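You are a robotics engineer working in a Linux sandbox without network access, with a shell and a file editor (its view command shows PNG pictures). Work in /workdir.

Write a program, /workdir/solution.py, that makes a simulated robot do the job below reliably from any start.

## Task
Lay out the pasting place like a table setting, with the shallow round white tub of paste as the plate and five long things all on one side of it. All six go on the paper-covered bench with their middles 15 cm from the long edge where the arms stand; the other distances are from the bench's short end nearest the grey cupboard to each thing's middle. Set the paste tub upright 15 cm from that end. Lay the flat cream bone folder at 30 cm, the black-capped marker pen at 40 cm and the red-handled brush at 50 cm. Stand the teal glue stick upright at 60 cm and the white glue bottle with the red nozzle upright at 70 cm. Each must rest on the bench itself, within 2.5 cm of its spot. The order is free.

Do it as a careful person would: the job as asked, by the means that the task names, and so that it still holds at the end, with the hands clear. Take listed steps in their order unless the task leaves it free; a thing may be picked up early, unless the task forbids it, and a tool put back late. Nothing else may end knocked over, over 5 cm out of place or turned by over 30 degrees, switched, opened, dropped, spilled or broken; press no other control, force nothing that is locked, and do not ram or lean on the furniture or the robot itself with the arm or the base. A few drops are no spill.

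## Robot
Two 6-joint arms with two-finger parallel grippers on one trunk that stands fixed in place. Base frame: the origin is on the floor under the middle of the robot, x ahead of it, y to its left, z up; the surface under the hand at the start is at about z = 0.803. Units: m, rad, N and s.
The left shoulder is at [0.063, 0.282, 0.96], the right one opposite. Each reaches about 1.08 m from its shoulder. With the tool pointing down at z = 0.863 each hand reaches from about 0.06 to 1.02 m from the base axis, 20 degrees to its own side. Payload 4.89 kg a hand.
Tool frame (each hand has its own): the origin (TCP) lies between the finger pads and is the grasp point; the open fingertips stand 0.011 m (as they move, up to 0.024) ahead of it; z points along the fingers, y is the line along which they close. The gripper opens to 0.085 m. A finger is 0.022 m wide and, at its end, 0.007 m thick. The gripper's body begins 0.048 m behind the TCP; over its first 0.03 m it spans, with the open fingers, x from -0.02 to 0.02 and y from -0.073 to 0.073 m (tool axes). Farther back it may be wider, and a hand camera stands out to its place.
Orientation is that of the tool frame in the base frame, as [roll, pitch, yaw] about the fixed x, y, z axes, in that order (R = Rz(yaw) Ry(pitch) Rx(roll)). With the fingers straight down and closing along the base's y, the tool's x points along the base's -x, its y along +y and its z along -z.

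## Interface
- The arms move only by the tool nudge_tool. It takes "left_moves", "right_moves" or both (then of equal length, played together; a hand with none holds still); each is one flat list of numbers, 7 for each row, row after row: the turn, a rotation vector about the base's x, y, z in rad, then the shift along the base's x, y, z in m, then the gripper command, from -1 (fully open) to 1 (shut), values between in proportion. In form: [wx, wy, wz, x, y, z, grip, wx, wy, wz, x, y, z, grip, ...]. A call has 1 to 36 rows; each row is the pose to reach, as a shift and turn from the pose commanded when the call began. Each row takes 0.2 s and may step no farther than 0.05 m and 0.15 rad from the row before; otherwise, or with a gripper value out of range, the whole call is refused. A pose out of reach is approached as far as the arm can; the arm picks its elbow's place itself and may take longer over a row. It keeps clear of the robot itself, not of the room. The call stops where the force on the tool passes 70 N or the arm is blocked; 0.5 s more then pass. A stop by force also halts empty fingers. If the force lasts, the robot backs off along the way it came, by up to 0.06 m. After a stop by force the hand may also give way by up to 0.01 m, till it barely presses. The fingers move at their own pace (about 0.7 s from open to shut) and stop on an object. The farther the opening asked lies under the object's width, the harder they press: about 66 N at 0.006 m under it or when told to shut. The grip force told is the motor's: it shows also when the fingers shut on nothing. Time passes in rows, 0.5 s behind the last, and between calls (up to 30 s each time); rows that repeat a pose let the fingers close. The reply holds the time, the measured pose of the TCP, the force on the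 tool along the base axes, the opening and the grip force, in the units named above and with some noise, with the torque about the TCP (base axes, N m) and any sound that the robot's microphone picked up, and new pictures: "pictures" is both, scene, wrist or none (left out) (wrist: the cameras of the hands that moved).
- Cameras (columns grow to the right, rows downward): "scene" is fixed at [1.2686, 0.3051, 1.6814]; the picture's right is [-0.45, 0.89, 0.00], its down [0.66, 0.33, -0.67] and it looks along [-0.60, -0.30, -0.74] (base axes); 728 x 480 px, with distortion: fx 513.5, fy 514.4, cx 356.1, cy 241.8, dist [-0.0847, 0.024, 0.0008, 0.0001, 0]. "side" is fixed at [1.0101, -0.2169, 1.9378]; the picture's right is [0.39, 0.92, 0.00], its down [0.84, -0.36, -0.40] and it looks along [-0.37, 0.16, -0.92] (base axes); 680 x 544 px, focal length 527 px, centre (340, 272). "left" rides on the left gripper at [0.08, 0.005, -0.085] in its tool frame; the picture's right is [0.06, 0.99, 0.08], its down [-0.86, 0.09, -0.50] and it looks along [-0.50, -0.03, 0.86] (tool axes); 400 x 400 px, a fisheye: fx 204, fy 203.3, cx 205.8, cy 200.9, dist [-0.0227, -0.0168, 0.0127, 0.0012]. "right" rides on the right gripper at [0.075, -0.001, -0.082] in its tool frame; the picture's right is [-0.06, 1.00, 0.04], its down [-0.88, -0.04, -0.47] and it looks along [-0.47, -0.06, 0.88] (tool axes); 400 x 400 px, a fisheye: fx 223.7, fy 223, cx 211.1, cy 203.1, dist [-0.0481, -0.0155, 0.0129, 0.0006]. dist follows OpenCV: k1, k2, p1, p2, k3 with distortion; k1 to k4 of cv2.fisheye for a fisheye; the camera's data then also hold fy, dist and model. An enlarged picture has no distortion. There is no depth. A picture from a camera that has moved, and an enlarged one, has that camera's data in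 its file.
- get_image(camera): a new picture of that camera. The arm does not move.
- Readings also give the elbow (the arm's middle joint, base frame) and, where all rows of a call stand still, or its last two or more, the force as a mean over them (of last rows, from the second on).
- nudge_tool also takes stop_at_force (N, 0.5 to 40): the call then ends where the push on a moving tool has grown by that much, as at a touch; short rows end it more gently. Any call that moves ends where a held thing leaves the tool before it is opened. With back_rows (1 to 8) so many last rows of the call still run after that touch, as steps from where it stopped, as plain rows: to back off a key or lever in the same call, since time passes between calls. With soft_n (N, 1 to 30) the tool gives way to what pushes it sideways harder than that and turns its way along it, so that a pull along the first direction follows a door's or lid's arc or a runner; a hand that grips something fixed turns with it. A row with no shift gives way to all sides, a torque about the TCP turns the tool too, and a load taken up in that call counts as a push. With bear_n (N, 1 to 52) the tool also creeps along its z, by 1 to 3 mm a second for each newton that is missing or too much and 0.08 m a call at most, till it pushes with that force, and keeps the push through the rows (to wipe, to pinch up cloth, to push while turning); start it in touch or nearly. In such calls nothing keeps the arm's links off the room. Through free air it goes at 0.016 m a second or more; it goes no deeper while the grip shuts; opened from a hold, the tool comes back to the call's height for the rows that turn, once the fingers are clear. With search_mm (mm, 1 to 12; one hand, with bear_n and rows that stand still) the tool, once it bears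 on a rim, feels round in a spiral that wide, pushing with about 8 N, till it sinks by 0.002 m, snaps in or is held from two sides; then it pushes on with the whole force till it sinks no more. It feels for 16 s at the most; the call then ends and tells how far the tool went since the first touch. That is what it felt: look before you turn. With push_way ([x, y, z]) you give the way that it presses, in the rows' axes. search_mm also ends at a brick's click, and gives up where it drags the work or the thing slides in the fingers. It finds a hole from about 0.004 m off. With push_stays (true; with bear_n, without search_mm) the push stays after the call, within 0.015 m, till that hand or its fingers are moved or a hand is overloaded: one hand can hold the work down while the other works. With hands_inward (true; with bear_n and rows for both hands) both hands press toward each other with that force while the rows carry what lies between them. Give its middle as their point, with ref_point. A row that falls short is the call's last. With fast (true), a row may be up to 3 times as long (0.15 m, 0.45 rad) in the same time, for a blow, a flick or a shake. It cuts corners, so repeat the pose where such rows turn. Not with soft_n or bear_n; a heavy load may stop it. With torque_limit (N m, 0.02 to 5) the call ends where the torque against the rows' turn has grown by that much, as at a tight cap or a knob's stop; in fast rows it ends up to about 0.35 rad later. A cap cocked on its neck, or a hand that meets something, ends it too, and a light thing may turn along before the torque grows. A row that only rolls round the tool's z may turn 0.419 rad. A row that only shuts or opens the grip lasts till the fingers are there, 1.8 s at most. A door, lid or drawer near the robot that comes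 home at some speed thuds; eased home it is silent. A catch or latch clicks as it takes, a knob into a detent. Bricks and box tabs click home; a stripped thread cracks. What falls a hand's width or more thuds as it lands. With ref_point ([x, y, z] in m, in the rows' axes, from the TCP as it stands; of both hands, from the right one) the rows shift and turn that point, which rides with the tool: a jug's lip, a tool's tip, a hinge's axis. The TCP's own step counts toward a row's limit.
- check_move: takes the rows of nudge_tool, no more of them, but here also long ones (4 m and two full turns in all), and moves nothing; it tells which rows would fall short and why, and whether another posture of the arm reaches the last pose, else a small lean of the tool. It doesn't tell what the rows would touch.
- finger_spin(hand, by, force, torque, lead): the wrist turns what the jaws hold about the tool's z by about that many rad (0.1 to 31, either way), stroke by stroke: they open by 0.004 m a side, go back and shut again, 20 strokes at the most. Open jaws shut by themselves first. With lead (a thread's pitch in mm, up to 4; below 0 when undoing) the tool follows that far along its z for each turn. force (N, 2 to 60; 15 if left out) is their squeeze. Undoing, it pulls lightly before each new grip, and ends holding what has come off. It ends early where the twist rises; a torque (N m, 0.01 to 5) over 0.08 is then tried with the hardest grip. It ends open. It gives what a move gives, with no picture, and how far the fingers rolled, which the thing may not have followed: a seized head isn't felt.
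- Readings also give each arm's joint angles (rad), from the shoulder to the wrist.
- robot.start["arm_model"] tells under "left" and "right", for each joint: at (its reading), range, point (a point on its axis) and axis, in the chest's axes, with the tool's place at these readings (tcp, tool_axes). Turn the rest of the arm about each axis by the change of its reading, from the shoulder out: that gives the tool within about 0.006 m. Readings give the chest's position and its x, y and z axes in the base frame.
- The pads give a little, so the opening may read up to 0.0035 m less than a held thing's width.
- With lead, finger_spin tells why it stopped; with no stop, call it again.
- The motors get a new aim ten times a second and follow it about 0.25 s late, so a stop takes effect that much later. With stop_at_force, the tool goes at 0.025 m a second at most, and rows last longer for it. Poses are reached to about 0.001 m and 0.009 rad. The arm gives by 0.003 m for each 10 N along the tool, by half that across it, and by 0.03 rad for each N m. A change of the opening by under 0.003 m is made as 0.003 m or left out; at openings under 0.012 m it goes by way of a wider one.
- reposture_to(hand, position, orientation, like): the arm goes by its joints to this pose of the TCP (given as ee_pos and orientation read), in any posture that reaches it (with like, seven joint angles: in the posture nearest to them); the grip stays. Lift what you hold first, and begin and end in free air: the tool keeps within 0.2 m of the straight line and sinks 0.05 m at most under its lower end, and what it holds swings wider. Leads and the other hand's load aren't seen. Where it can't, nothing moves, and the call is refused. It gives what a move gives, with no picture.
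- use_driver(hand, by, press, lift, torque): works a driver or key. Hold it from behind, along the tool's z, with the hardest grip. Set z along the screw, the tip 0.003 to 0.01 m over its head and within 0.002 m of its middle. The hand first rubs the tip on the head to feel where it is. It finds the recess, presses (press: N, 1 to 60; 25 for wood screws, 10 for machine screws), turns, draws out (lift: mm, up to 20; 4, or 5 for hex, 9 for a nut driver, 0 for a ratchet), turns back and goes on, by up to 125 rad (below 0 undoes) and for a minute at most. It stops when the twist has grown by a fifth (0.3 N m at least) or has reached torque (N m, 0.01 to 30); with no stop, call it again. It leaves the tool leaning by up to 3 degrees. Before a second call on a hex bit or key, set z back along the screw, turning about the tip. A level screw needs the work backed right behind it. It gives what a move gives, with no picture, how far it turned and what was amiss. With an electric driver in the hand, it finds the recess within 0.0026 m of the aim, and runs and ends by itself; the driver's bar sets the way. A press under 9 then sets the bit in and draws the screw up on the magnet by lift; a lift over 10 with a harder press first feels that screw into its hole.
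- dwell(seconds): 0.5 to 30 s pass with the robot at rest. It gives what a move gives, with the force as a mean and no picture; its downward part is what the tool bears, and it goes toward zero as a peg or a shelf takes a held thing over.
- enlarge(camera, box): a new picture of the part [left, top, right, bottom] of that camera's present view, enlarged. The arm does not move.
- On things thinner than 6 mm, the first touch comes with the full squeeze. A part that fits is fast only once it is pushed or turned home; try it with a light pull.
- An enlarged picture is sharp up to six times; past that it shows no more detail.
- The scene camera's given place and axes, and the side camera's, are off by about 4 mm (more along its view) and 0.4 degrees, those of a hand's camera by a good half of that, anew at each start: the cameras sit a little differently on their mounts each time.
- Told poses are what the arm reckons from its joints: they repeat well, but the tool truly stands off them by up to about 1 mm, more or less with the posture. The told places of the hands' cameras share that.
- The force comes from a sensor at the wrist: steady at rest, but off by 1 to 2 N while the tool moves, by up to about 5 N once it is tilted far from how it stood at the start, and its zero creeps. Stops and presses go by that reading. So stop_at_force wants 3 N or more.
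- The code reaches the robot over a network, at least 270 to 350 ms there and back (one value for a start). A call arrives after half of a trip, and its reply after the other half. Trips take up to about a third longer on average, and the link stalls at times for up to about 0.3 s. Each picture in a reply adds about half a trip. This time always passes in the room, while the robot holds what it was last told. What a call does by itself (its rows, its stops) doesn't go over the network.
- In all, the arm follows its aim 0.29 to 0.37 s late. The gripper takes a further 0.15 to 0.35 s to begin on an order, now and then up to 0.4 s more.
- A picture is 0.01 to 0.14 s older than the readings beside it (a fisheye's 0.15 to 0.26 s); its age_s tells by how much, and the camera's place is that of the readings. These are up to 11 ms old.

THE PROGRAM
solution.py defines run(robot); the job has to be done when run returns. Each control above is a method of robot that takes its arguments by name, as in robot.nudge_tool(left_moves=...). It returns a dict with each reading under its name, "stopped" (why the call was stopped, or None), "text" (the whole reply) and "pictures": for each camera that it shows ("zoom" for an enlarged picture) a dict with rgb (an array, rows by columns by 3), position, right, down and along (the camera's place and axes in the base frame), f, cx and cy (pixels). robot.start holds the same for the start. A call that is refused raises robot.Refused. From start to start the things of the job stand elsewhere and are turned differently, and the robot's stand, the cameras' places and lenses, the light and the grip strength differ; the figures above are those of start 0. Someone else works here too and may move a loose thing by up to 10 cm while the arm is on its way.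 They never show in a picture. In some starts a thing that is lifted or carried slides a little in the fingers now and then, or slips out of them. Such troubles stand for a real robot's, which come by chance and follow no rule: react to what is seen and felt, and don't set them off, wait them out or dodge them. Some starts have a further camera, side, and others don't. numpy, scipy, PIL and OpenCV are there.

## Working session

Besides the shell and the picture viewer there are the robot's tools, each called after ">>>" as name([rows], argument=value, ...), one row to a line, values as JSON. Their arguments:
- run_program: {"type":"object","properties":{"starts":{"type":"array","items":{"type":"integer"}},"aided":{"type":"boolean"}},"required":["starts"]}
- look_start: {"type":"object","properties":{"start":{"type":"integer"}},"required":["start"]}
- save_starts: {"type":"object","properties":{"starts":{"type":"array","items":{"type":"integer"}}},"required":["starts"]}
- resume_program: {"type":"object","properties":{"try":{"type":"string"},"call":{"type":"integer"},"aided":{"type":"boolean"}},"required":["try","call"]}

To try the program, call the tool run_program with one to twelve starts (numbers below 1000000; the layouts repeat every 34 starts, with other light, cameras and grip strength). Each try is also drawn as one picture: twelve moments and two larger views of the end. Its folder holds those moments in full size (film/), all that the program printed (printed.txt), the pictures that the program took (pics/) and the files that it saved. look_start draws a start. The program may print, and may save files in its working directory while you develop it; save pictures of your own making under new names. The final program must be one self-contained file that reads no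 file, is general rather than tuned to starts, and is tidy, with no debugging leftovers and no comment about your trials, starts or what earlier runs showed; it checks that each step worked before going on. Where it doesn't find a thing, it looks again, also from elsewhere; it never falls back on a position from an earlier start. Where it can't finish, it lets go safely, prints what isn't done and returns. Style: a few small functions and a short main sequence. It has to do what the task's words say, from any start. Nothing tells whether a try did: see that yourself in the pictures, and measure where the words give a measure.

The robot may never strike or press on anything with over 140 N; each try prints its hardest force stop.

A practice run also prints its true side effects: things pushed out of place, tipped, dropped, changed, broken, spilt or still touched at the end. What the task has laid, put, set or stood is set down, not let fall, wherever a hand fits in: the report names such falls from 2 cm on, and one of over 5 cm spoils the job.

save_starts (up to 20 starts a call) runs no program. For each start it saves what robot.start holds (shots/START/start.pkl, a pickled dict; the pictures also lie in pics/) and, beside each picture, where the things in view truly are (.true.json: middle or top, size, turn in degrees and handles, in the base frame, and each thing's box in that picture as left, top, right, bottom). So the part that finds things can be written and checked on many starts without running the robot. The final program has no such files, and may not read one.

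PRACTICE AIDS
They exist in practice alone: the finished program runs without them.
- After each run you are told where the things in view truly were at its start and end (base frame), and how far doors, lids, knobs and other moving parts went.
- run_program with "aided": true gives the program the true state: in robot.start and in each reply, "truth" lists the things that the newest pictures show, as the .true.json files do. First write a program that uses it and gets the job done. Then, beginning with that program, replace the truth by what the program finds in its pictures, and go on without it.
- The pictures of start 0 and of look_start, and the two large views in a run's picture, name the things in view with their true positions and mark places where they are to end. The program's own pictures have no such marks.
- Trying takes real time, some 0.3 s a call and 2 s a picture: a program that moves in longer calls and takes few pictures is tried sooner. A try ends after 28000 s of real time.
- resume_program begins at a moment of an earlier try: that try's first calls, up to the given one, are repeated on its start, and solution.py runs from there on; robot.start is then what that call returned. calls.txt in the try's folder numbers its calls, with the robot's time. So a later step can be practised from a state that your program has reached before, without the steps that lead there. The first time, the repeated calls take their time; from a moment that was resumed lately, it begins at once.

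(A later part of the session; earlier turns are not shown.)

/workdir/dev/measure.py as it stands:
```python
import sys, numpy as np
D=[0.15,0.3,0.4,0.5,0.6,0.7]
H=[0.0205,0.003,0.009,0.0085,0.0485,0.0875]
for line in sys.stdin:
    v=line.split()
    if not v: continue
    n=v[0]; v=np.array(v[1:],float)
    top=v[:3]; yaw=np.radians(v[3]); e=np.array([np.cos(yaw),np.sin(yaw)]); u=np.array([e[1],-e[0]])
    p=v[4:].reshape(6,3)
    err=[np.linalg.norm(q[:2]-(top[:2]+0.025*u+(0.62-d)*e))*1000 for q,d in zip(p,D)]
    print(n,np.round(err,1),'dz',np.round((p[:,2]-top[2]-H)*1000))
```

>>> run_program(starts=[5023,5024,5025,5026,5027,5028,5029,5030,5031,5032,5033])

```text
start 5023: the program ran to its end; ended at 326 s after 168 calls; force stops 0; side effects: none; picture: runs/018_start5023/film.png
truly, at the start (base frame, m): paste tub middle [0.737, 0.31, 0.821], turned -110.0 degrees; bare bench strip top [0.487, -0.127, 0.801], turned 92.0 degrees; bone folder middle [0.78, 0.111, 0.804], turned 176.0 degrees; marker pen middle [0.629, -0.037, 0.81], turned 96.0 degrees; paste brush middle [0.698, 0.18, 0.809], turned 164.0 degrees; glue stick middle [0.779, -0.149, 0.849], turned 14.0 degrees; glue bottle middle [0.456, -0.223, 0.888], turned 113.0 degrees; tape roll middle [0.764, -0.259, 0.873], turned to 0.0 degrees (shut 0.0, open 360.0); tape dispenser middle [0.796, -0.259, 0.848], turned 0.0 degrees; blank wall middle [0.638, -0.383, 0.802], turned to 0.0 degrees (shut 0.0, open 90.0); tape strip end middle [0.845, -0.259, 0.883], turned 0.0 degrees; blank wall middle [0.731, -0.374, 0.802], turned to 0.0 degrees (shut 0.0, open 90.0); tape strip middle [0.875, -0.259, 0.884], turned 0.0 degrees; greyboard blank middle [0.689, -0.425, 0.802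], turned 141.0 degrees; masking tape roll middle [0.853, 0.407, 0.846], turned 150.0 degrees; blank wall middle [0.647, -0.476, 0.802], turned to 0.0 degrees (shut 0.0, open 90.0)
truly, at the end (base frame, m): paste tub middle [0.498, 0.343, 0.821], turned -112.0 degrees; bare bench strip top [0.487, -0.127, 0.801], turned 92.0 degrees; bone folder middle [0.503, 0.193, 0.804], turned -178.0 degrees; marker pen middle [0.505, 0.094, 0.81], turned -178.0 degrees; paste brush middle [0.507, -0.007, 0.809], turned -178.0 degrees; glue stick middle [0.512, -0.107, 0.849], turned 30.0 degrees; glue bottle middle [0.513, -0.207, 0.888], turned 114.0 degrees
truly, parts that move: tape roll turns from 0 (shut) to 360 (open) degrees: 0 at the start, 0 to 0 on the way, 0 at the end; blank wall turns from 0 (shut) to 90 (open) degrees: 0 at the start, 0 to 0 on the way, 0 at the end; blank wall turns from 0 (shut) to 90 (open) degrees: 0 at the start, 0 to 0 on the way, 0 at the end; blank wall turns from 0 (shut) to 90 (open) degrees: 0 at the start, 0 to 0 on the way, 0 at the end; blank wall turns from 0 (shut) to 90 (open) degrees: 0 at the start, 0 to 0 on the way, 0 at the end; blank wall turns from 0 (shut) to 90 (open) degrees: 0 at the start, 0 to 0 on the way, 0 at the end
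All six things are in place.

start 5024: the program ran to its end; ended at 326 s after 166 calls; force stops 0; side effects: none; picture: runs/018_start5024/film.png
truly, at the start (base frame, m): paste tub middle [0.615, 0.53, 0.829], turned -32.0 degrees; bare bench strip top [0.579, -0.026, 0.808], turned 96.0 degrees; bone folder middle [0.803, 0.183, 0.811], turned -160.0 degrees; marker pen middle [0.681, 0.07, 0.818], turned 91.0 degrees; paste brush middle [0.805, 0.257, 0.817], turned 174.0 degrees; glue stick middle [0.735, 0.021, 0.857], turned -85.0 degrees; glue bottle middle [0.581, -0.238, 0.896], turned 101.0 degrees; tape roll middle [0.866, -0.134, 0.881], turned to 0.0 degrees (shut 0.0, open 360.0); blank wall middle [0.737, -0.329, 0.809], turned to 0.0 degrees (shut 0.0, open 90.0); blank wall middle [0.795, -0.256, 0.809], turned to 0.0 degrees (shut 0.0, open 90.0); greyboard blank middle [0.803, -0.322, 0.809], turned 97.0 degrees; tape dispenser middle [0.898, -0.131, 0.856], turned 4.0 degrees; masking tape roll middle [0.901, 0.439, 0.853], turned 154.0 degrees; tape strip end middle [0.947, -0.127, 0.891], turned 4.0 degrees; blank wall middle [0.81, -0.387, 0.809], turned to 0.0 degrees (shut 0.0, open 90.0); masking tape roll middle [0.902, 0.437, 0.823], turned 124.0 degrees
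truly, at the end (base frame, m): paste tub middle [0.553, 0.446, 0.829], turned -40.0 degrees; bare bench strip top [0.579, -0.026, 0.808], turned 96.0 degrees; bone folder middle [0.568, 0.295, 0.811], turned -174.0 degrees; marker pen middle [0.577, 0.197, 0.818], turned -173.0 degrees; paste brush middle [0.589, 0.096, 0.817], turned -174.0 degrees; glue stick middle [0.601, -0.002, 0.857], turned -108.0 degrees; glue bottle middle [0.613, -0.101, 0.896], turned 107.0 degrees
truly, parts that move: tape roll turns from 0 (shut) to 360 (open) degrees: 0 at the start, 0 to 0 on the way, 0 at the end; blank wall turns from 0 (shut) to 90 (open) degrees: 0 at the start, 0 to 0 on the way, 0 at the end; blank wall turns from 0 (shut) to 90 (open) degrees: 0 at the start, 0 to 0 on the way, 0 at the end; blank wall turns from 0 (shut) to 90 (open) degrees: 0 at the start, 0 to 0 on the way, 0 at the end; blank wall turns from 0 (shut) to 90 (open) degrees: 0 at the start, 0 to 0 on the way, 0 at the end; blank wall turns from 0 (shut) to 90 (open) degrees: 0 at the start, 0 to 0 on the way, 0 at the end
All six things are in place.

start 5025: the program ran to its end; ended at 406 s after 206 calls; force stops 0; side effects: none; picture: runs/018_start5025/film.png
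truly, at the start (base frame, m): paste tub middle [0.514, 0.412, 0.817], turned -10.0 degrees; bare bench strip top [0.466, -0.149, 0.797], turned 85.0 degrees; bone folder middle [0.731, 0.045, 0.799], turned -178.0 degrees; marker pen middle [0.587, -0.06, 0.806], turned 75.0 degrees; paste brush middle [0.767, 0.1, 0.805], turned -179.0 degrees; glue stick middle [0.547, -0.213, 0.845], turned -59.0 degrees; glue bottle middle [0.503, -0.338, 0.884], turned 2.0 degrees; tape roll middle [0.725, -0.313, 0.869], turned to 0.0 degrees (shut 0.0, open 360.0); tape dispenser middle [0.757, -0.317, 0.844], turned -7.0 degrees; tape strip end middle [0.805, -0.323, 0.879], turned -7.0 degrees; tape strip middle [0.835, -0.327, 0.879], turned -7.0 degrees; blank wall middle [0.639, -0.44, 0.797], turned to 0.0 degrees (shut 0.0, open 90.0); masking tape roll middle [0.86, 0.283, 0.841], turned 144.0 degrees; blank wall middle [0.558, -0.487, 0.797], turned to 0.0 degrees (shut 0.0, open 90.0); masking tape roll middle [0.86, 0.281, 0.811], turned 114.0 degrees; greyboard blank middle [0.621, -0.504, 0.797], turned 75.0 degrees
truly, at the end (base frame, m): paste tub middle [0.535, 0.317, 0.817], turned -18.0 degrees; bare bench strip top [0.466, -0.149, 0.797], turned 85.0 degrees; bone folder middle [0.521, 0.167, 0.799], turned 175.0 degrees; marker pen middle [0.511, 0.067, 0.806], turned -5.0 degrees; paste brush middle [0.501, -0.032, 0.805], turned 175.0 degrees; glue stick middle [0.493, -0.132, 0.845], turned -49.0 degrees; glue bottle middle [0.483, -0.232, 0.884], turned 12.0 degrees; blank wall middle [0.558, -0.487, 0.797], turned to 0.0 degrees (shut 0.0, open 90.0); blank wall middle [0.604, -0.568, 0.797], turned to 0.0 degrees (shut 0.0, open 90.0)
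truly, parts that move: tape roll turns from 0 (shut) to 360 (open) degrees: 0 at the start, 0 to 0 on the way, 0 at the end; blank wall turns from 0 (shut) to 90 (open) degrees: 0 at the start, 0 to 0 on the way, 0 at the end; blank wall turns from 0 (shut) to 90 (open) degrees: 0 at the start, 0 to 0 on the way, 0 at the end; blank wall turns from 0 (shut) to 90 (open) degrees: 0 at the start, 0 to 0 on the way, 0 at the end; blank wall turns from 0 (shut) to 90 (open) degrees: 0 at the start, 0 to 0 on the way, 0 at the end; blank wall turns from 0 (shut) to 90 (open) degrees: 0 at the start, 0 to 0 on the way, 0 at the end
Looking again: the bone folder slipped out of the fingers.
All six things are in place.

start 5026: the program ran to its end; ended at 398 s after 206 calls; force stops 0; side effects: none; picture: runs/018_start5026/film.png
truly, at the start (base frame, m): paste tub middle [0.709, 0.427, 0.826], turned -141.0 degrees; bare bench strip top [0.519, -0.028, 0.806], turned 93.0 degrees; bone folder middle [0.648, 0.19, 0.809], turned -177.0 degrees; marker pen middle [0.744, 0.012, 0.815], turned 83.0 degrees; paste brush middle [0.774, 0.274, 0.814], turned -175.0 degrees; glue stick middle [0.696, -0.03, 0.854], turned -61.0 degrees; glue bottle middle [0.469, -0.335, 0.893], turned -161.0 degrees; tape roll middle [0.798, -0.154, 0.878], turned to 0.0 degrees (shut 0.0, open 360.0); blank wall middle [0.705, -0.282, 0.807], turned to 0.0 degrees (shut 0.0, open 90.0); tape strip end middle [0.879, -0.154, 0.888], turned 1.0 degrees; tape dispenser middle [0.83, -0.154, 0.853], turned 1.0 degrees; greyboard blank middle [0.742, -0.337, 0.807], turned 124.0 degrees; blank wall middle [0.688, -0.374, 0.807], turned to 0.0 degrees (shut 0.0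, open 90.0); tape strip middle [0.909, -0.153, 0.889], turned 1.0 degrees; blank wall middle [0.797, -0.3, 0.807], turned to 0.0 degrees (shut 0.0, open 90.0); blank wall middle [0.779, -0.392, 0.807], turned to 0.0 degrees (shut 0.0, open 90.0)
truly, at the end (base frame, m): paste tub middle [0.52, 0.443, 0.826], turned -141.0 degrees; bare bench strip top [0.519, -0.028, 0.806], turned 93.0 degrees; bone folder middle [0.53, 0.293, 0.809], turned -177.0 degrees; marker pen middle [0.531, 0.192, 0.815], turned 3.0 degrees; paste brush middle [0.536, 0.093, 0.814], turned -177.0 degrees; glue stick middle [0.542, -0.006, 0.854], turned -44.0 degrees; glue bottle middle [0.546, -0.106, 0.893], turned -144.0 degrees
truly, parts that move: tape roll turns from 0 (shut) to 360 (open) degrees: 0 at the start, 0 to 0 on the way, 0 at the end; blank wall turns from 0 (shut) to 90 (open) degrees: 0 at the start, 0 to 0 on the way, 0 at the end; blank wall turns from 0 (shut) to 90 (open) degrees: 0 at the start, 0 to 0 on the way, 0 at the end; blank wall turns from 0 (shut) to 90 (open) degrees: 0 at the start, 0 to 0 on the way, 0 at the end; blank wall turns from 0 (shut) to 90 (open) degrees: 0 at the start, 0 to 0 on the way, 0 at the end; blank wall turns from 0 (shut) to 90 (open) degrees: 0 at the start, 0 to 0 on the way, 0 at the end
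Looking again: the bone folder slipped out of the fingers.
All six things are in place.

start 5027: the program ran to its end; ended at 429 s after 212 calls; force stops 0; side effects: none; picture: runs/018_start5027/film.png
truly, at the start (base frame, m): paste tub middle [0.46, 0.44, 0.822], turned -106.0 degrees; bare bench strip top [0.491, -0.071, 0.802], turned 93.0 degrees; bone folder middle [0.877, 0.119, 0.805], turned 178.0 degrees; marker pen middle [0.849, 0.0, 0.811], turned 109.0 degrees; paste brush middle [0.732, 0.238, 0.81], turned -163.0 degrees; glue stick middle [0.55, -0.237, 0.851], turned -137.0 degrees; glue bottle middle [0.49, -0.532, 0.89], turned -125.0 degrees; tape roll middle [0.772, -0.194, 0.874], turned to 0.0 degrees (shut 0.0, open 360.0); tape dispenser middle [0.804, -0.193, 0.849], turned 1.0 degrees; tape strip end middle [0.853, -0.192, 0.885], turned 1.0 degrees; tape strip middle [0.883, -0.191, 0.885], turned 1.0 degrees; blank wall middle [0.751, -0.379, 0.803], turned to 0.0 degrees (shut 0.0, open 90.0); blank wall middle [0.71, -0.463, 0.803], turned to 0.0 degrees (shut 0.0, open 90.0); greyboard blank middle [0.772, -0.442, 0.803], turned 109.0 degrees
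truly, at the end (base frame, m): paste tub middle [0.489, 0.401, 0.822], turned -102.0 degrees; bare bench strip top [0.491, -0.071, 0.802], turned 93.0 degrees; bone folder middle [0.498, 0.25, 0.805], turned -177.0 degrees; marker pen middle [0.501, 0.151, 0.811], turned -176.0 degrees; paste brush middle [0.509, 0.049, 0.81], turned -176.0 degrees; glue stick middle [0.515, -0.05, 0.851], turned -119.0 degrees; glue bottle middle [0.521, -0.15, 0.89], turned -91.0 degrees
truly, parts that move: tape roll turns from 0 (shut) to 360 (open) degrees: 0 at the start, 0 to 0 on the way, 0 at the end; blank wall turns from 0 (shut) to 90 (open) degrees: 0 at the start, 0 to 0 on the way, 0 at the end; blank wall turns from 0 (shut) to 90 (open) degrees: 0 at the start, 0 to 0 on the way, 0 at the end; kitchen scale tare button slides from 0 (shut) to 2 (open) mm: -0 at the start, -0 to -0 on the way, -0 at the end; blank wall turns from 0 (shut) to 90 (open) degrees: 0 at the start, 0 to 0 on the way, 0 at the end; blank wall turns from 0 (shut) to 90 (open) degrees: 0 at the start, 0 to 0 on the way, 0 at the end; blank wall turns from 0 (shut) to 90 (open) degrees: 0 at the start, 0 to 0 on the way, 0 at the end
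Looking again: the fingers did not take the paste tub.
All six things are in place.

start 5028: the program ran to its end; ended at 435 s after 210 calls; force stops 0; side effects: none; picture: runs/018_start5028/film.png
truly, at the start (base frame, m): paste tub middle [0.716, 0.451, 0.813], turned -53.0 degrees; bare bench strip top [0.507, -0.099, 0.793], turned 86.0 degrees; bone folder middle [0.846, 0.009, 0.796], turned 175.0 degrees; marker pen middle [0.769, -0.093, 0.802], turned 106.0 degrees; paste brush middle [0.806, 0.163, 0.801], turned 168.0 degrees; glue stick middle [0.577, -0.186, 0.841], turned -110.0 degrees; glue bottle middle [0.415, -0.384, 0.88], turned -55.0 degrees; tape roll middle [0.771, -0.254, 0.865], turned to 0.0 degrees (shut 0.0, open 360.0); masking tape roll middle [0.9, 0.37, 0.838], turned 111.0 degrees; masking tape roll middle [0.9, 0.367, 0.808], turned 81.0 degrees; tape dispenser middle [0.802, -0.257, 0.84], turned -6.0 degrees; tape strip end middle [0.851, -0.262, 0.875], turned -6.0 degrees; blank wall middle [0.729, -0.367, 0.794], turned to 0.0 degrees (shut 0.0, open 90.0); tape strip middle [0.881, -0.265, 0.876], turned -6.0 degrees
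truly, at the end (base frame, m): paste tub middle [0.562, 0.369, 0.813], turned -57.0 degrees; bare bench strip top [0.507, -0.099, 0.793], turned 86.0 degrees; bone folder middle [0.552, 0.218, 0.796], turned 176.0 degrees; marker pen middle [0.544, 0.12, 0.802], turned 176.0 degrees; paste brush middle [0.537, 0.018, 0.801], turned 176.0 degrees; glue stick middle [0.532, -0.081, 0.841], turned -98.0 degrees; glue bottle middle [0.528, -0.182, 0.88], turned -43.0 degrees
truly, parts that move: tape roll turns from 0 (shut) to 360 (open) degrees: 0 at the start, 0 to 0 on the way, 0 at the end; blank wall turns from 0 (shut) to 90 (open) degrees: 0 at the start, 0 to 0 on the way, 0 at the end; blank wall turns from 0 (shut) to 90 (open) degrees: 0 at the start, 0 to 0 on the way, 0 at the end; blank wall turns from 0 (shut) to 90 (open) degrees: 0 at the start, 0 to 0 on the way, 0 at the end; blank wall turns from 0 (shut) to 90 (open) degrees: 0 at the start, 0 to 0 on the way, 0 at the end; blank wall turns from 0 (shut) to 90 (open) degrees: 0 at the start, 0 to 0 on the way, 0 at the end; kitchen scale tare button slides from 0 (shut) to 2 (open) mm: -0 at the start, -0 to -0 on the way, -0 at the end
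Looking again: the fingers did not take the bone folder.
All six things are in place.

start 5029: the program ran to its end; ended at 531 s after 244 calls; force stops 0; side effects: none; picture: runs/018_start5029/film.png
truly, at the start (base frame, m): paste tub middle [0.623, 0.19, 0.817], turned -12.0 degrees; bare bench strip top [0.487, -0.086, 0.797], turned 89.0 degrees; bone folder middle [0.776, 0.097, 0.8], turned -172.0 degrees; marker pen middle [0.985, 0.076, 0.806], turned 81.0 degrees; paste brush middle [0.869, 0.211, 0.805], turned -173.0 degrees; glue stick middle [0.658, -0.101, 0.845], turned 90.0 degrees; glue bottle middle [0.562, -0.335, 0.884], turned 176.0 degrees; tape roll middle [0.757, -0.231, 0.869], turned to 0.0 degrees (shut 0.0, open 360.0); tape dispenser middle [0.789, -0.233, 0.844], turned -3.0 degrees; tape strip end middle [0.838, -0.235, 0.88], turned -3.0 degrees; tape strip middle [0.868, -0.237, 0.88], turned -3.0 degrees; blank wall middle [0.665, -0.408, 0.798], turned to 0.0 degrees (shut 0.0, open 90.0)
truly, at the end (base frame, m): paste tub middle [0.524, 0.384, 0.817], turned -13.0 degrees; bare bench strip top [0.487, -0.086, 0.797], turned 89.0 degrees; bone folder middle [0.519, 0.233, 0.8], turned 179.0 degrees; marker pen middle [0.517, 0.132, 0.806], turned -1.0 degrees; paste brush middle [0.512, 0.033, 0.805], turned 179.0 degrees; glue stick middle [0.511, -0.067, 0.845], turned 90.0 degrees; glue bottle middle [0.509, -0.168, 0.884], turned -171.0 degrees
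truly, parts that move: tape roll turns from 0 (shut) to 360 (open) degrees: 0 at the start, 0 to 0 on the way, 0 at the end; blank wall turns from 0 (shut) to 90 (open) degrees: 0 at the start, 0 to 0 on the way, 0 at the end; blank wall turns from 0 (shut) to 90 (open) degrees: 0 at the start, 0 to 0 on the way, 0 at the end; blank wall turns from 0 (shut) to 90 (open) degrees: 0 at the start, 0 to 0 on the way, 0 at the end; blank wall turns from 0 (shut) to 90 (open) degrees: 0 at the start, 0 to 0 on the way, 0 at the end; blank wall turns from 0 (shut) to 90 (open) degrees: 0 at the start, 0 to 0 on the way, 0 at the end
Looking again: something is in the way of the paste tub.
Looking again: the paste brush slipped out of the fingers.
All six things are in place.

start 5030: the program ran to its end; ended at 426 s after 206 calls; force stops 0; side effects: none; picture: runs/018_start5030/film.png
truly, at the start (base frame, m): paste tub middle [0.54, 0.074, 0.826], turned 91.0 degrees; bare bench strip top [0.507, -0.146, 0.806], turned 86.0 degrees; bone folder middle [0.871, -0.057, 0.809], turned 177.0 degrees; marker pen middle [0.679, -0.152, 0.815], turned 97.0 degrees; paste brush middle [0.792, 0.045, 0.814], turned 176.0 degrees; glue stick middle [0.577, -0.379, 0.854], turned -166.0 degrees; glue bottle middle [0.496, -0.451, 0.893], turned 9.0 degrees; tape roll middle [0.77, -0.302, 0.878], turned to 0.0 degrees (shut 0.0, open 360.0); tape dispenser middle [0.802, -0.305, 0.853], turned -6.0 degrees; tape strip end middle [0.851, -0.31, 0.888], turned -6.0 degrees; blank wall middle [0.722, -0.477, 0.806], turned to 0.0 degrees (shut 0.0, open 90.0); blank wall middle [0.643, -0.527, 0.806], turned to 0.0 degrees (shut 0.0, open 90.0);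 tape strip middle [0.881, -0.313, 0.889], turned -6.0 degrees; greyboard blank middle [0.708, -0.542, 0.806], turned 77.0 degrees; blank wall middle [0.772, -0.557, 0.806], turned to 0.0 degrees (shut 0.0, open 90.0); blank wall middle [0.693, -0.606, 0.806], turned to 0.0 degrees (shut 0.0, open 90.0)
truly, at the end (base frame, m): paste tub middle [0.561, 0.323, 0.826], turned 100.0 degrees; bare bench strip top [0.507, -0.146, 0.806], turned 86.0 degrees; bone folder middle [0.552, 0.172, 0.809], turned 177.0 degrees; marker pen middle [0.543, 0.075, 0.815], turned 176.0 degrees; paste brush middle [0.538, -0.027, 0.814], turned 177.0 degrees; glue stick middle [0.531, -0.128, 0.854], turned -155.0 degrees; glue bottle middle [0.526, -0.228, 0.893], turned 35.0 degrees
truly, parts that move: tape roll turns from 0 (shut) to 360 (open) degrees: 0 at the start, 0 to 0 on the way, 0 at the end; blank wall turns from 0 (shut) to 90 (open) degrees: 0 at the start, 0 to 0 on the way, 0 at the end; blank wall turns from 0 (shut) to 90 (open) degrees: 0 at the start, 0 to 0 on the way, 0 at the end; blank wall turns from 0 (shut) to 90 (open) degrees: 0 at the start, 0 to 0 on the way, 0 at the end; blank wall turns from 0 (shut) to 90 (open) degrees: 0 at the start, 0 to 0 on the way, 0 at the end; blank wall turns from 0 (shut) to 90 (open) degrees: 0 at the start, 0 to 0 on the way, 0 at the end
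Looking again: the fingers did not take the bone folder.
All six things are in place.

start 5031: the program ran to its end; ended at 336 s after 165 calls; force stops 0; side effects: none; picture: runs/018_start5031/film.png
truly, at the start (base frame, m): paste tub middle [0.544, 0.138, 0.814], turned -141.0 degrees; bare bench strip top [0.486, -0.1, 0.793], turned 86.0 degrees; bone folder middle [0.715, 0.086, 0.796], turned -171.0 degrees; marker pen middle [0.761, -0.046, 0.802], turned 102.0 degrees; paste brush middle [0.794, 0.214, 0.802], turned -172.0 degrees; glue stick middle [0.815, -0.112, 0.842], turned -112.0 degrees; glue bottle middle [0.557, -0.239, 0.881], turned 12.0 degrees; tape roll middle [0.75, -0.255, 0.866], turned to 0.0 degrees (shut 0.0, open 360.0); tape dispenser middle [0.781, -0.259, 0.841], turned -6.0 degrees; tape strip end middle [0.83, -0.263, 0.876], turned -6.0 degrees; tape strip middle [0.86, -0.266, 0.876], turned -6.0 degrees; blank wall middle [0.753, -0.435, 0.794], turned to 0.0 degrees (shut 0.0, open 90.0); blank wall middle [0.673, -0.483, 0.794], turned to 0.0 degrees (shut 0.0, open 90.0)
truly, at the end (base frame, m): paste tub middle [0.54, 0.369, 0.814], turned -132.0 degrees; bare bench strip top [0.486, -0.1, 0.793], turned 86.0 degrees; bone folder middle [0.53, 0.218, 0.796], turned 177.0 degrees; marker pen middle [0.521, 0.12, 0.802], turned 176.0 degrees; paste brush middle [0.515, 0.018, 0.802], turned 176.0 degrees; glue stick middle [0.511, -0.081, 0.842], turned -101.0 degrees; glue bottle middle [0.506, -0.181, 0.881], turned 24.0 degrees
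truly, parts that move: tape roll turns from 0 (shut) to 360 (open) degrees: 0 at the start, 0 to 0 on the way, 0 at the end; blank wall turns from 0 (shut) to 90 (open) degrees: 0 at the start, 0 to 0 on the way, 0 at the end; blank wall turns from 0 (shut) to 90 (open) degrees: 0 at the start, 0 to 0 on the way, 0 at the end; blank wall turns from 0 (shut) to 90 (open) degrees: 0 at the start, 0 to 0 on the way, 0 at the end; blank wall turns from 0 (shut) to 90 (open) degrees: 0 at the start, 0 to 0 on the way, 0 at the end; blank wall turns from 0 (shut) to 90 (open) degrees: 0 at the start, 0 to 0 on the way, 0 at the end
All six things are in place.

start 5032: the program ran to its end; ended at 421 s after 204 calls; force stops 0; side effects: none; picture: runs/018_start5032/film.png
truly, at the start (base frame, m): paste tub middle [0.798, 0.379, 0.823], turned 58.0 degrees; bare bench strip top [0.559, -0.114, 0.803], turned 87.0 degrees; bone folder middle [0.63, 0.075, 0.806], turned 177.0 degrees; marker pen middle [0.727, 0.005, 0.812], turned 72.0 degrees; paste brush middle [0.794, 0.145, 0.811], turned 173.0 degrees; glue stick middle [0.787, 0.093, 0.851], turned 167.0 degrees; glue bottle middle [0.608, -0.153, 0.89], turned 1.0 degrees; tape roll middle [0.824, -0.268, 0.875], turned to 0.0 degrees (shut 0.0, open 360.0); tape dispenser middle [0.855, -0.271, 0.85], turned -5.0 degrees
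truly, at the end (base frame, m): paste tub middle [0.611, 0.354, 0.823], turned 54.0 degrees; bare bench strip top [0.559, -0.114, 0.803], turned 87.0 degrees; bone folder middle [0.602, 0.204, 0.806], turned 177.0 degrees; marker pen middle [0.595, 0.103, 0.812], turned -3.0 degrees; paste brush middle [0.588, 0.004, 0.811], turned 177.0 degrees; glue stick middle [0.586, -0.095, 0.851], turned 133.0 degrees; glue bottle middle [0.58, -0.195, 0.89], turned 13.0 degrees
truly, parts that move: tape roll turns from 0 (shut) to 360 (open) degrees: 0 at the start, 0 to 0 on the way, 0 at the end; blank wall turns from 0 (shut) to 90 (open) degrees: 0 at the start, 0 to 0 on the way, 0 at the end; blank wall turns from 0 (shut) to 90 (open) degrees: 0 at the start, 0 to 0 on the way, 0 at the end; blank wall turns from 0 (shut) to 90 (open) degrees: 0 at the start, 0 to 0 on the way, 0 at the end; blank wall turns from 0 (shut) to 90 (open) degrees: 0 at the start, 0 to 0 on the way, 0 at the end; blank wall turns from 0 (shut) to 90 (open) degrees: 0 at the start, 0 to 0 on the way, 0 at the end
Looking again: the fingers did not take the bone folder.
All six things are in place.

start 5033: the program ran to its end; ended at 430 s after 200 calls; force stops 0; side effects: none; picture: runs/018_start5033/film.png
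truly, at the start (base frame, m): paste tub middle [0.721, 0.365, 0.815], turned -152.0 degrees; bare bench strip top [0.549, -0.154, 0.795], turned 90.0 degrees; bone folder middle [0.779, -0.033, 0.798], turned 161.0 degrees; marker pen middle [0.873, -0.122, 0.804], turned 78.0 degrees; paste brush middle [0.816, 0.12, 0.803], turned 164.0 degrees; glue stick middle [0.666, -0.355, 0.843], turned 84.0 degrees; glue bottle middle [0.566, -0.506, 0.882], turned -166.0 degrees; masking tape roll middle [0.853, 0.391, 0.84], turned 165.0 degrees; masking tape roll middle [0.855, 0.39, 0.81], turned 135.0 degrees; tape roll middle [0.821, -0.295, 0.867], turned to 0.0 degrees (shut 0.0, open 360.0)
truly, at the end (base frame, m): paste tub middle [0.577, 0.317, 0.815], turned -153.0 degrees; bare bench strip top [0.549, -0.154, 0.795], turned 90.0 degrees; bone folder middle [0.575, 0.166, 0.798], turned 180.0 degrees; marker pen middle [0.571, 0.068, 0.803], turned 179.0 degrees; paste brush middle [0.573, -0.034, 0.803], turned 179.0 degrees; glue stick middle [0.571, -0.134, 0.843], turned 99.0 degrees; glue bottle middle [0.574, -0.234, 0.882], turned -151.0 degrees
truly, parts that move: tape roll turns from 0 (shut) to 360 (open) degrees: 0 at the start, 0 to 0 on the way, 0 at the end; blank wall turns from 0 (shut) to 90 (open) degrees: 0 at the start, 0 to 0 on the way, 0 at the end; blank wall turns from 0 (shut) to 90 (open) degrees: 0 at the start, 0 to 0 on the way, 0 at the end; blank wall turns from 0 (shut) to 90 (open) degrees: 0 at the start, 0 to 0 on the way, 0 at the end; blank wall turns from 0 (shut) to 90 (open) degrees: 0 at the start, 0 to 0 on the way, 0 at the end; blank wall turns from 0 (shut) to 90 (open) degrees: 0 at the start, 0 to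 0 on the way, 0 at the end
Looking again: something is in the way of the marker pen.
All six things are in place.
```

```bash
cd /workdir; python dev/measure.py <<'EOF'
5023 0.487 -0.127 0.801 92 0.498 0.343 0.821 0.503 0.193 0.804 0.505 0.094 0.81 0.507 -0.007 0.809 0.512 -0.107 0.849 0.513 -0.207 0.888
5024 0.579 -0.026 0.808 96 0.553 0.446 0.829 0.568 0.295 0.811 0.577 0.197 0.818 0.589 0.096 0.817 0.601 -0.002 0.857 0.613 -0.101 0.896
5025 0.466 -0.149 0.797 85 0.535 0.317 0.817 0.521 0.167 0.799 0.511 0.067 0.806 0.501 -0.032 0.805 0.493 -0.132 0.845 0.483 -0.232 0.884
5026 0.519 -0.028 0.806 93 0.52 0.443 0.826 0.53 0.293 0.809 0.531 0.192 0.815 0.536 0.093 0.814 0.542 -0.006 0.854 0.546 -0.106 0.893
5027 0.491 -0.071 0.802 93 0.489 0.401 0.822 0.498 0.25 0.805 0.501 0.151 0.811 0.509 0.049 0.81 0.515 -0.05 0.851 0.521 -0.15 0.89
5028 0.507 -0.099 0.793 86 0.562 0.369 0.813 0.552 0.218 0.796 0.544 0.12 0.802 0.537 0.018 0.801 0.532 -0.081 0.841 0.528 -0.182 0.88
5029 0.487 -0.086 0.797 89 0.524 0.384 0.817 0.519 0.233 0.8 0.517 0.132 0.806 0.512 0.033 0.805 0.511 -0.067 0.845 0.509 -0.168 0.884
5030 0.507 -0.146 0.806 86 0.561 0.323 0.826 0.552 0.172 0.809 0.543 0.075 0.815 0.538 -0.027 0.814 0.531 -0.128 0.854 0.526 -0.228 0.893
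5031 0.486 -0.1 0.793 86 0.54 0.369 0.814 0.53 0.218 0.796 0.521 0.12 0.802 0.515 0.018 0.802 0.511 -0.081 0.842 0.506 -0.181 0.881
5032 0.559 -0.114 0.803 87 0.611 0.354 0.823 0.602 0.204 0.806 0.595 0.103 0.812 0.588 0.004 0.811 0.586 -0.095 0.851 0.58 -0.195 0.89
5033 0.549 -0.154 0.795 90 0.577 0.317 0.815 0.575 0.166 0.798 0.571 0.068 0.803 0.573 -0.034 0.803 0.571 -0.134 0.843 0.574 -0.234 0.882
EOF
cat runs/01[678]_start*/printed.txt | sed -E 's/(paste tub|bone folder|marker pen|paste brush|glue stick|glue bottle)/X/' | sort | uniq -c
grep -l slipped runs/01[678]_start*/printed.txt | wc -l
for d in runs/01[678]_start*; do cmp -s $d/solution.py solution.py || echo differs $d; done
grep -nE "open\(|pickle|truth|trace" solution.py
```

```text
5023 [2.5 2.3 0.7 1.1 1.1 2. ] dz [-1.  0.  0. -0. -1. -1.]
5024 [2.6 2.4 4.2 2.3 1.7 2.1] dz [0. 0. 1. 0. 0. 0.]
5025 [3.1 2.3 1.3 0.5 0.8 1.5] dz [-1. -1.  0. -0. -1. -1.]
5026 [0.7 2.8 1.8 1.7 1.2 2.2] dz [-1.  0. -0. -1. -1. -1.]
5027 [2.7 1.2 3.6 1.3 0.3 0.9] dz [-1.  0.  0. -0.  0.  0.]
5028 [2.9 2.3 3.5 3.4 1.4 2.2] dz [-1.  0.  0. -0. -1. -1.]
5029 [3.8 1.5 1.9 2.2 1.5 2.2] dz [-1.  0.  0. -0. -1. -1.]
5030 [4.2 2.3 5.4 2.5 2.3 0.6] dz [-1.  0. -0. -1. -1. -1.]
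5031 [4.2 3.3 5.8 4.3 1.6 0.8] dz [0. 0. 0. 1. 0. 0.]
5032 [2.4 1.3 1.5 2.3 1.  0.3] dz [-1.  0.  0. -0. -1. -1.]
5033 [3.2 1.  3.6 1.  3.  0. ] dz [-1.  0. -1. -0. -1. -1.]
     34 All six things are in place.
      5 Looking again: something is in the way of the X.
      1 Looking again: the X has moved.
     18 Looking again: the X slipped out of the fingers.
      5 Looking again: the fingers did not take the X.
12
```

View /workdir/runs/018_start5032/film.png

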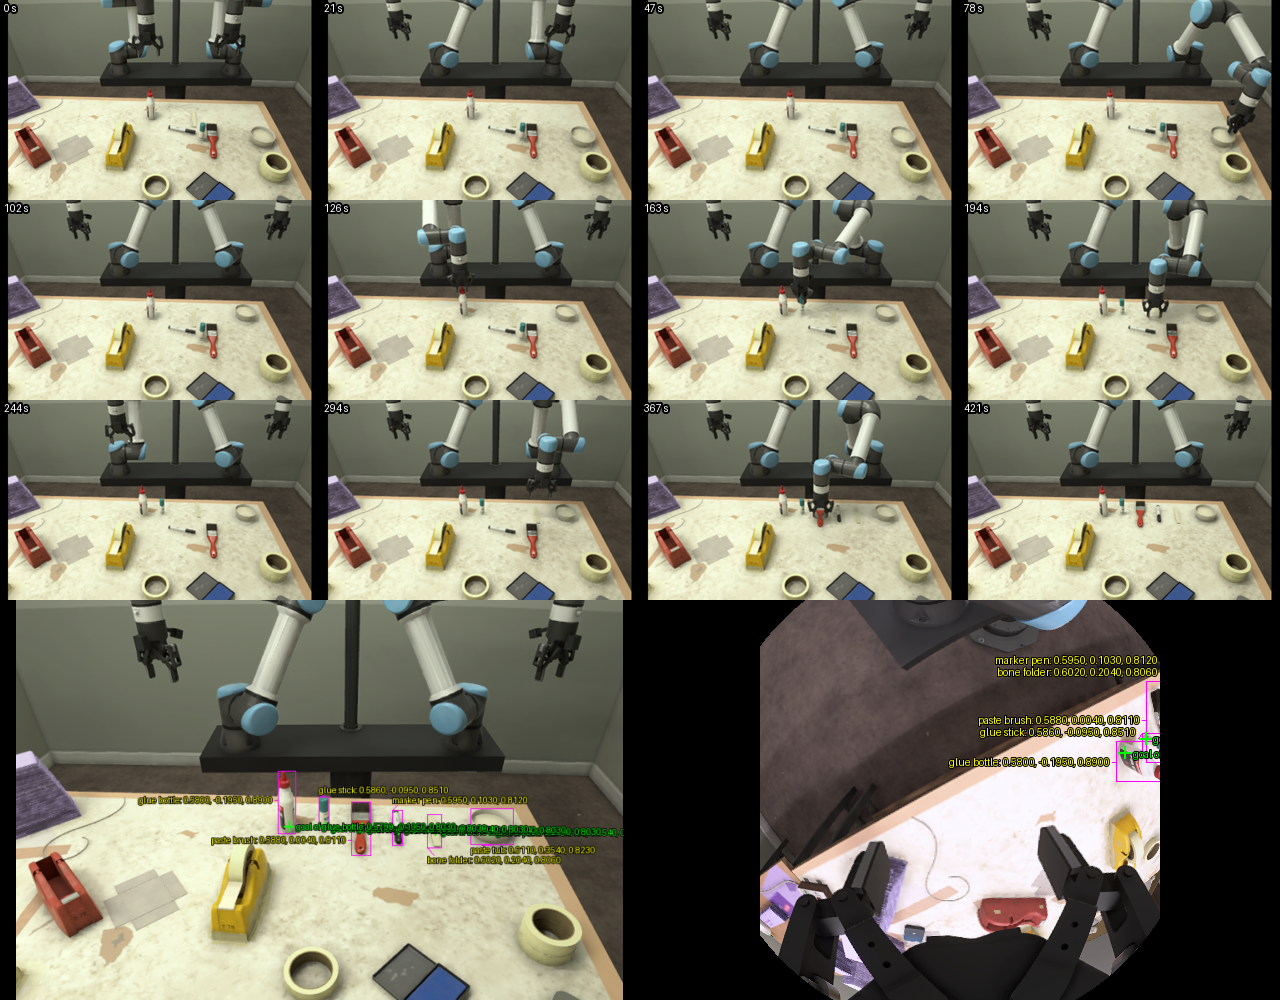

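```bash
cd /workdir; python - <<'EOF'
from PIL import Image
import glob,json,numpy as np
rows=[]
for s in (5028,5030,5032):
    d=f'runs/018_start{s}/pics/'
    fs=sorted(glob.glob(d+'*_zoom.png'))
    sq=[Image.open(f).size[0]==Image.open(f).size[1] for f in fs]
    ends=[i for i in range(10,len(fs)) if all(sq[i-10:i]) and not sq[i]]
    print(s,[fs[i][-12:-9] for i in ends])
    i=ends[1]
    k=1 if not sq[i+1] and Image.open(fs[i+1]).size!=Image.open(fs[i]).size else 0
    near=fs[i-11]
    ims=[Image.open(fs[ends[0]+k]),Image.open(near),Image.open(fs[i+k])]
    rows.append([im.resize((int(im.size[0]*400/im.size[1]),400)) for im in ims])
W=max(sum(i.size[0] for i in r) for r in rows)
out=Image.new('RGB',(W,1200))
for j,r in enumerate(rows):
    x=0
    for im in r: out.paste(im,(x,400*j)); x+=im.size[0]
out.save('out/cmp_folder.png')
EOF
```

```text
5028 ['030', '102', '245']
5030 ['030', '102', '241']
5032 ['031', '147', '240']
```

View /workdir/out/cmp_folder.png

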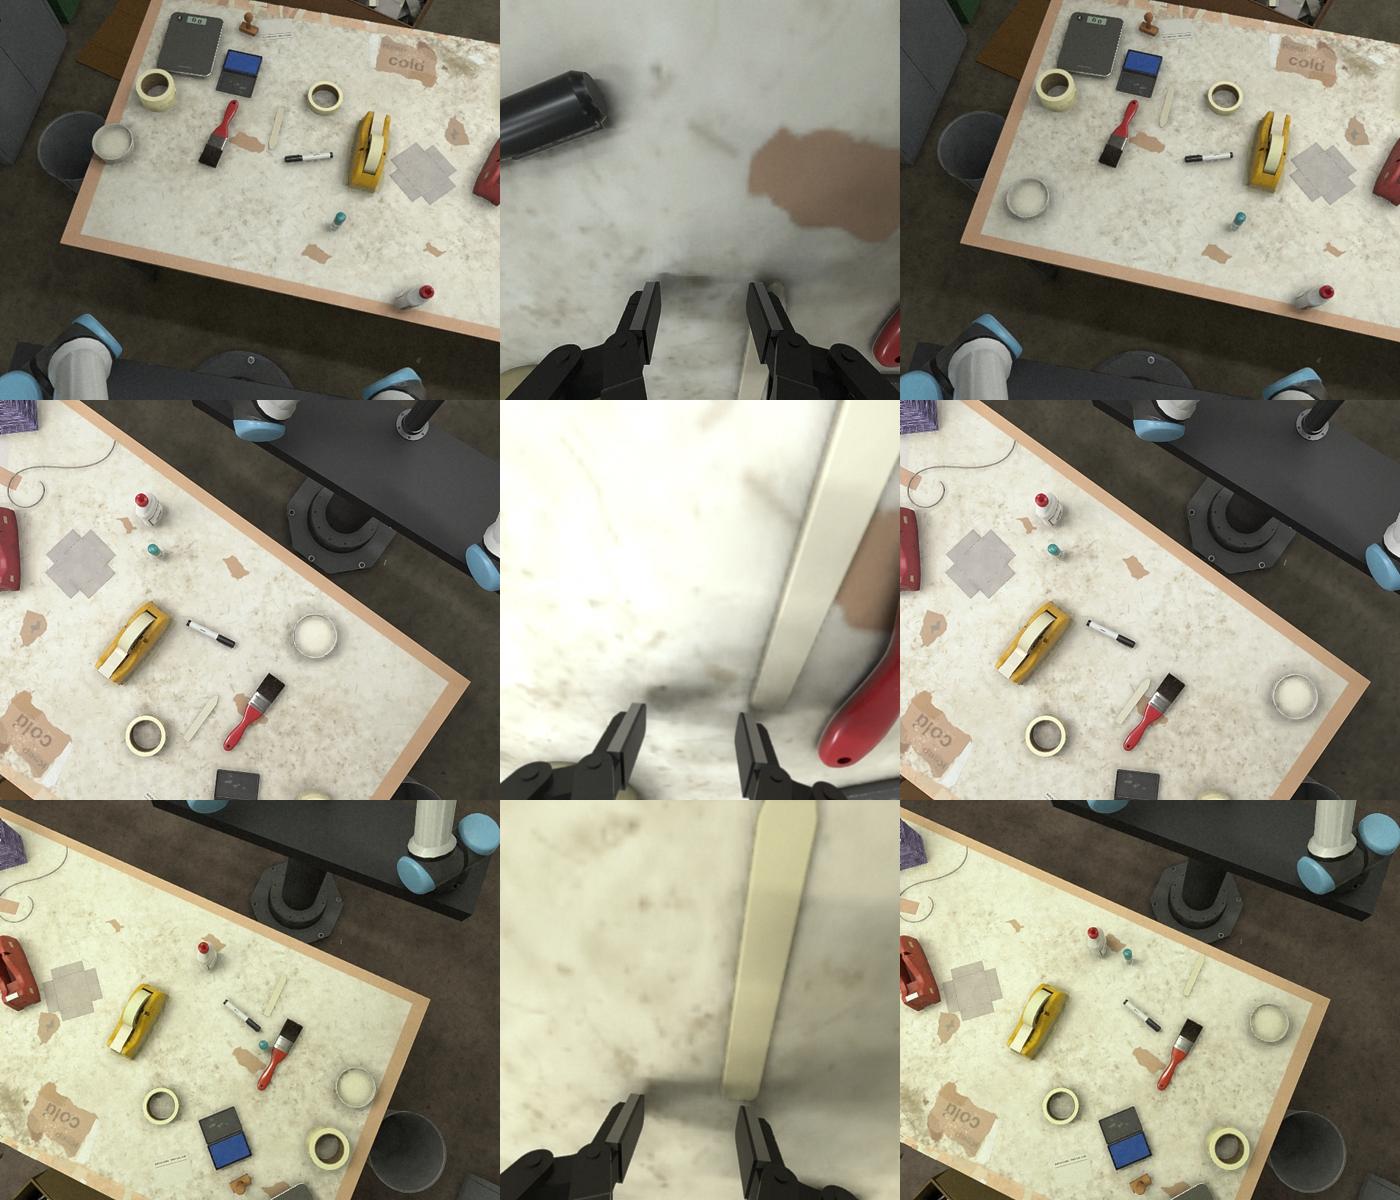

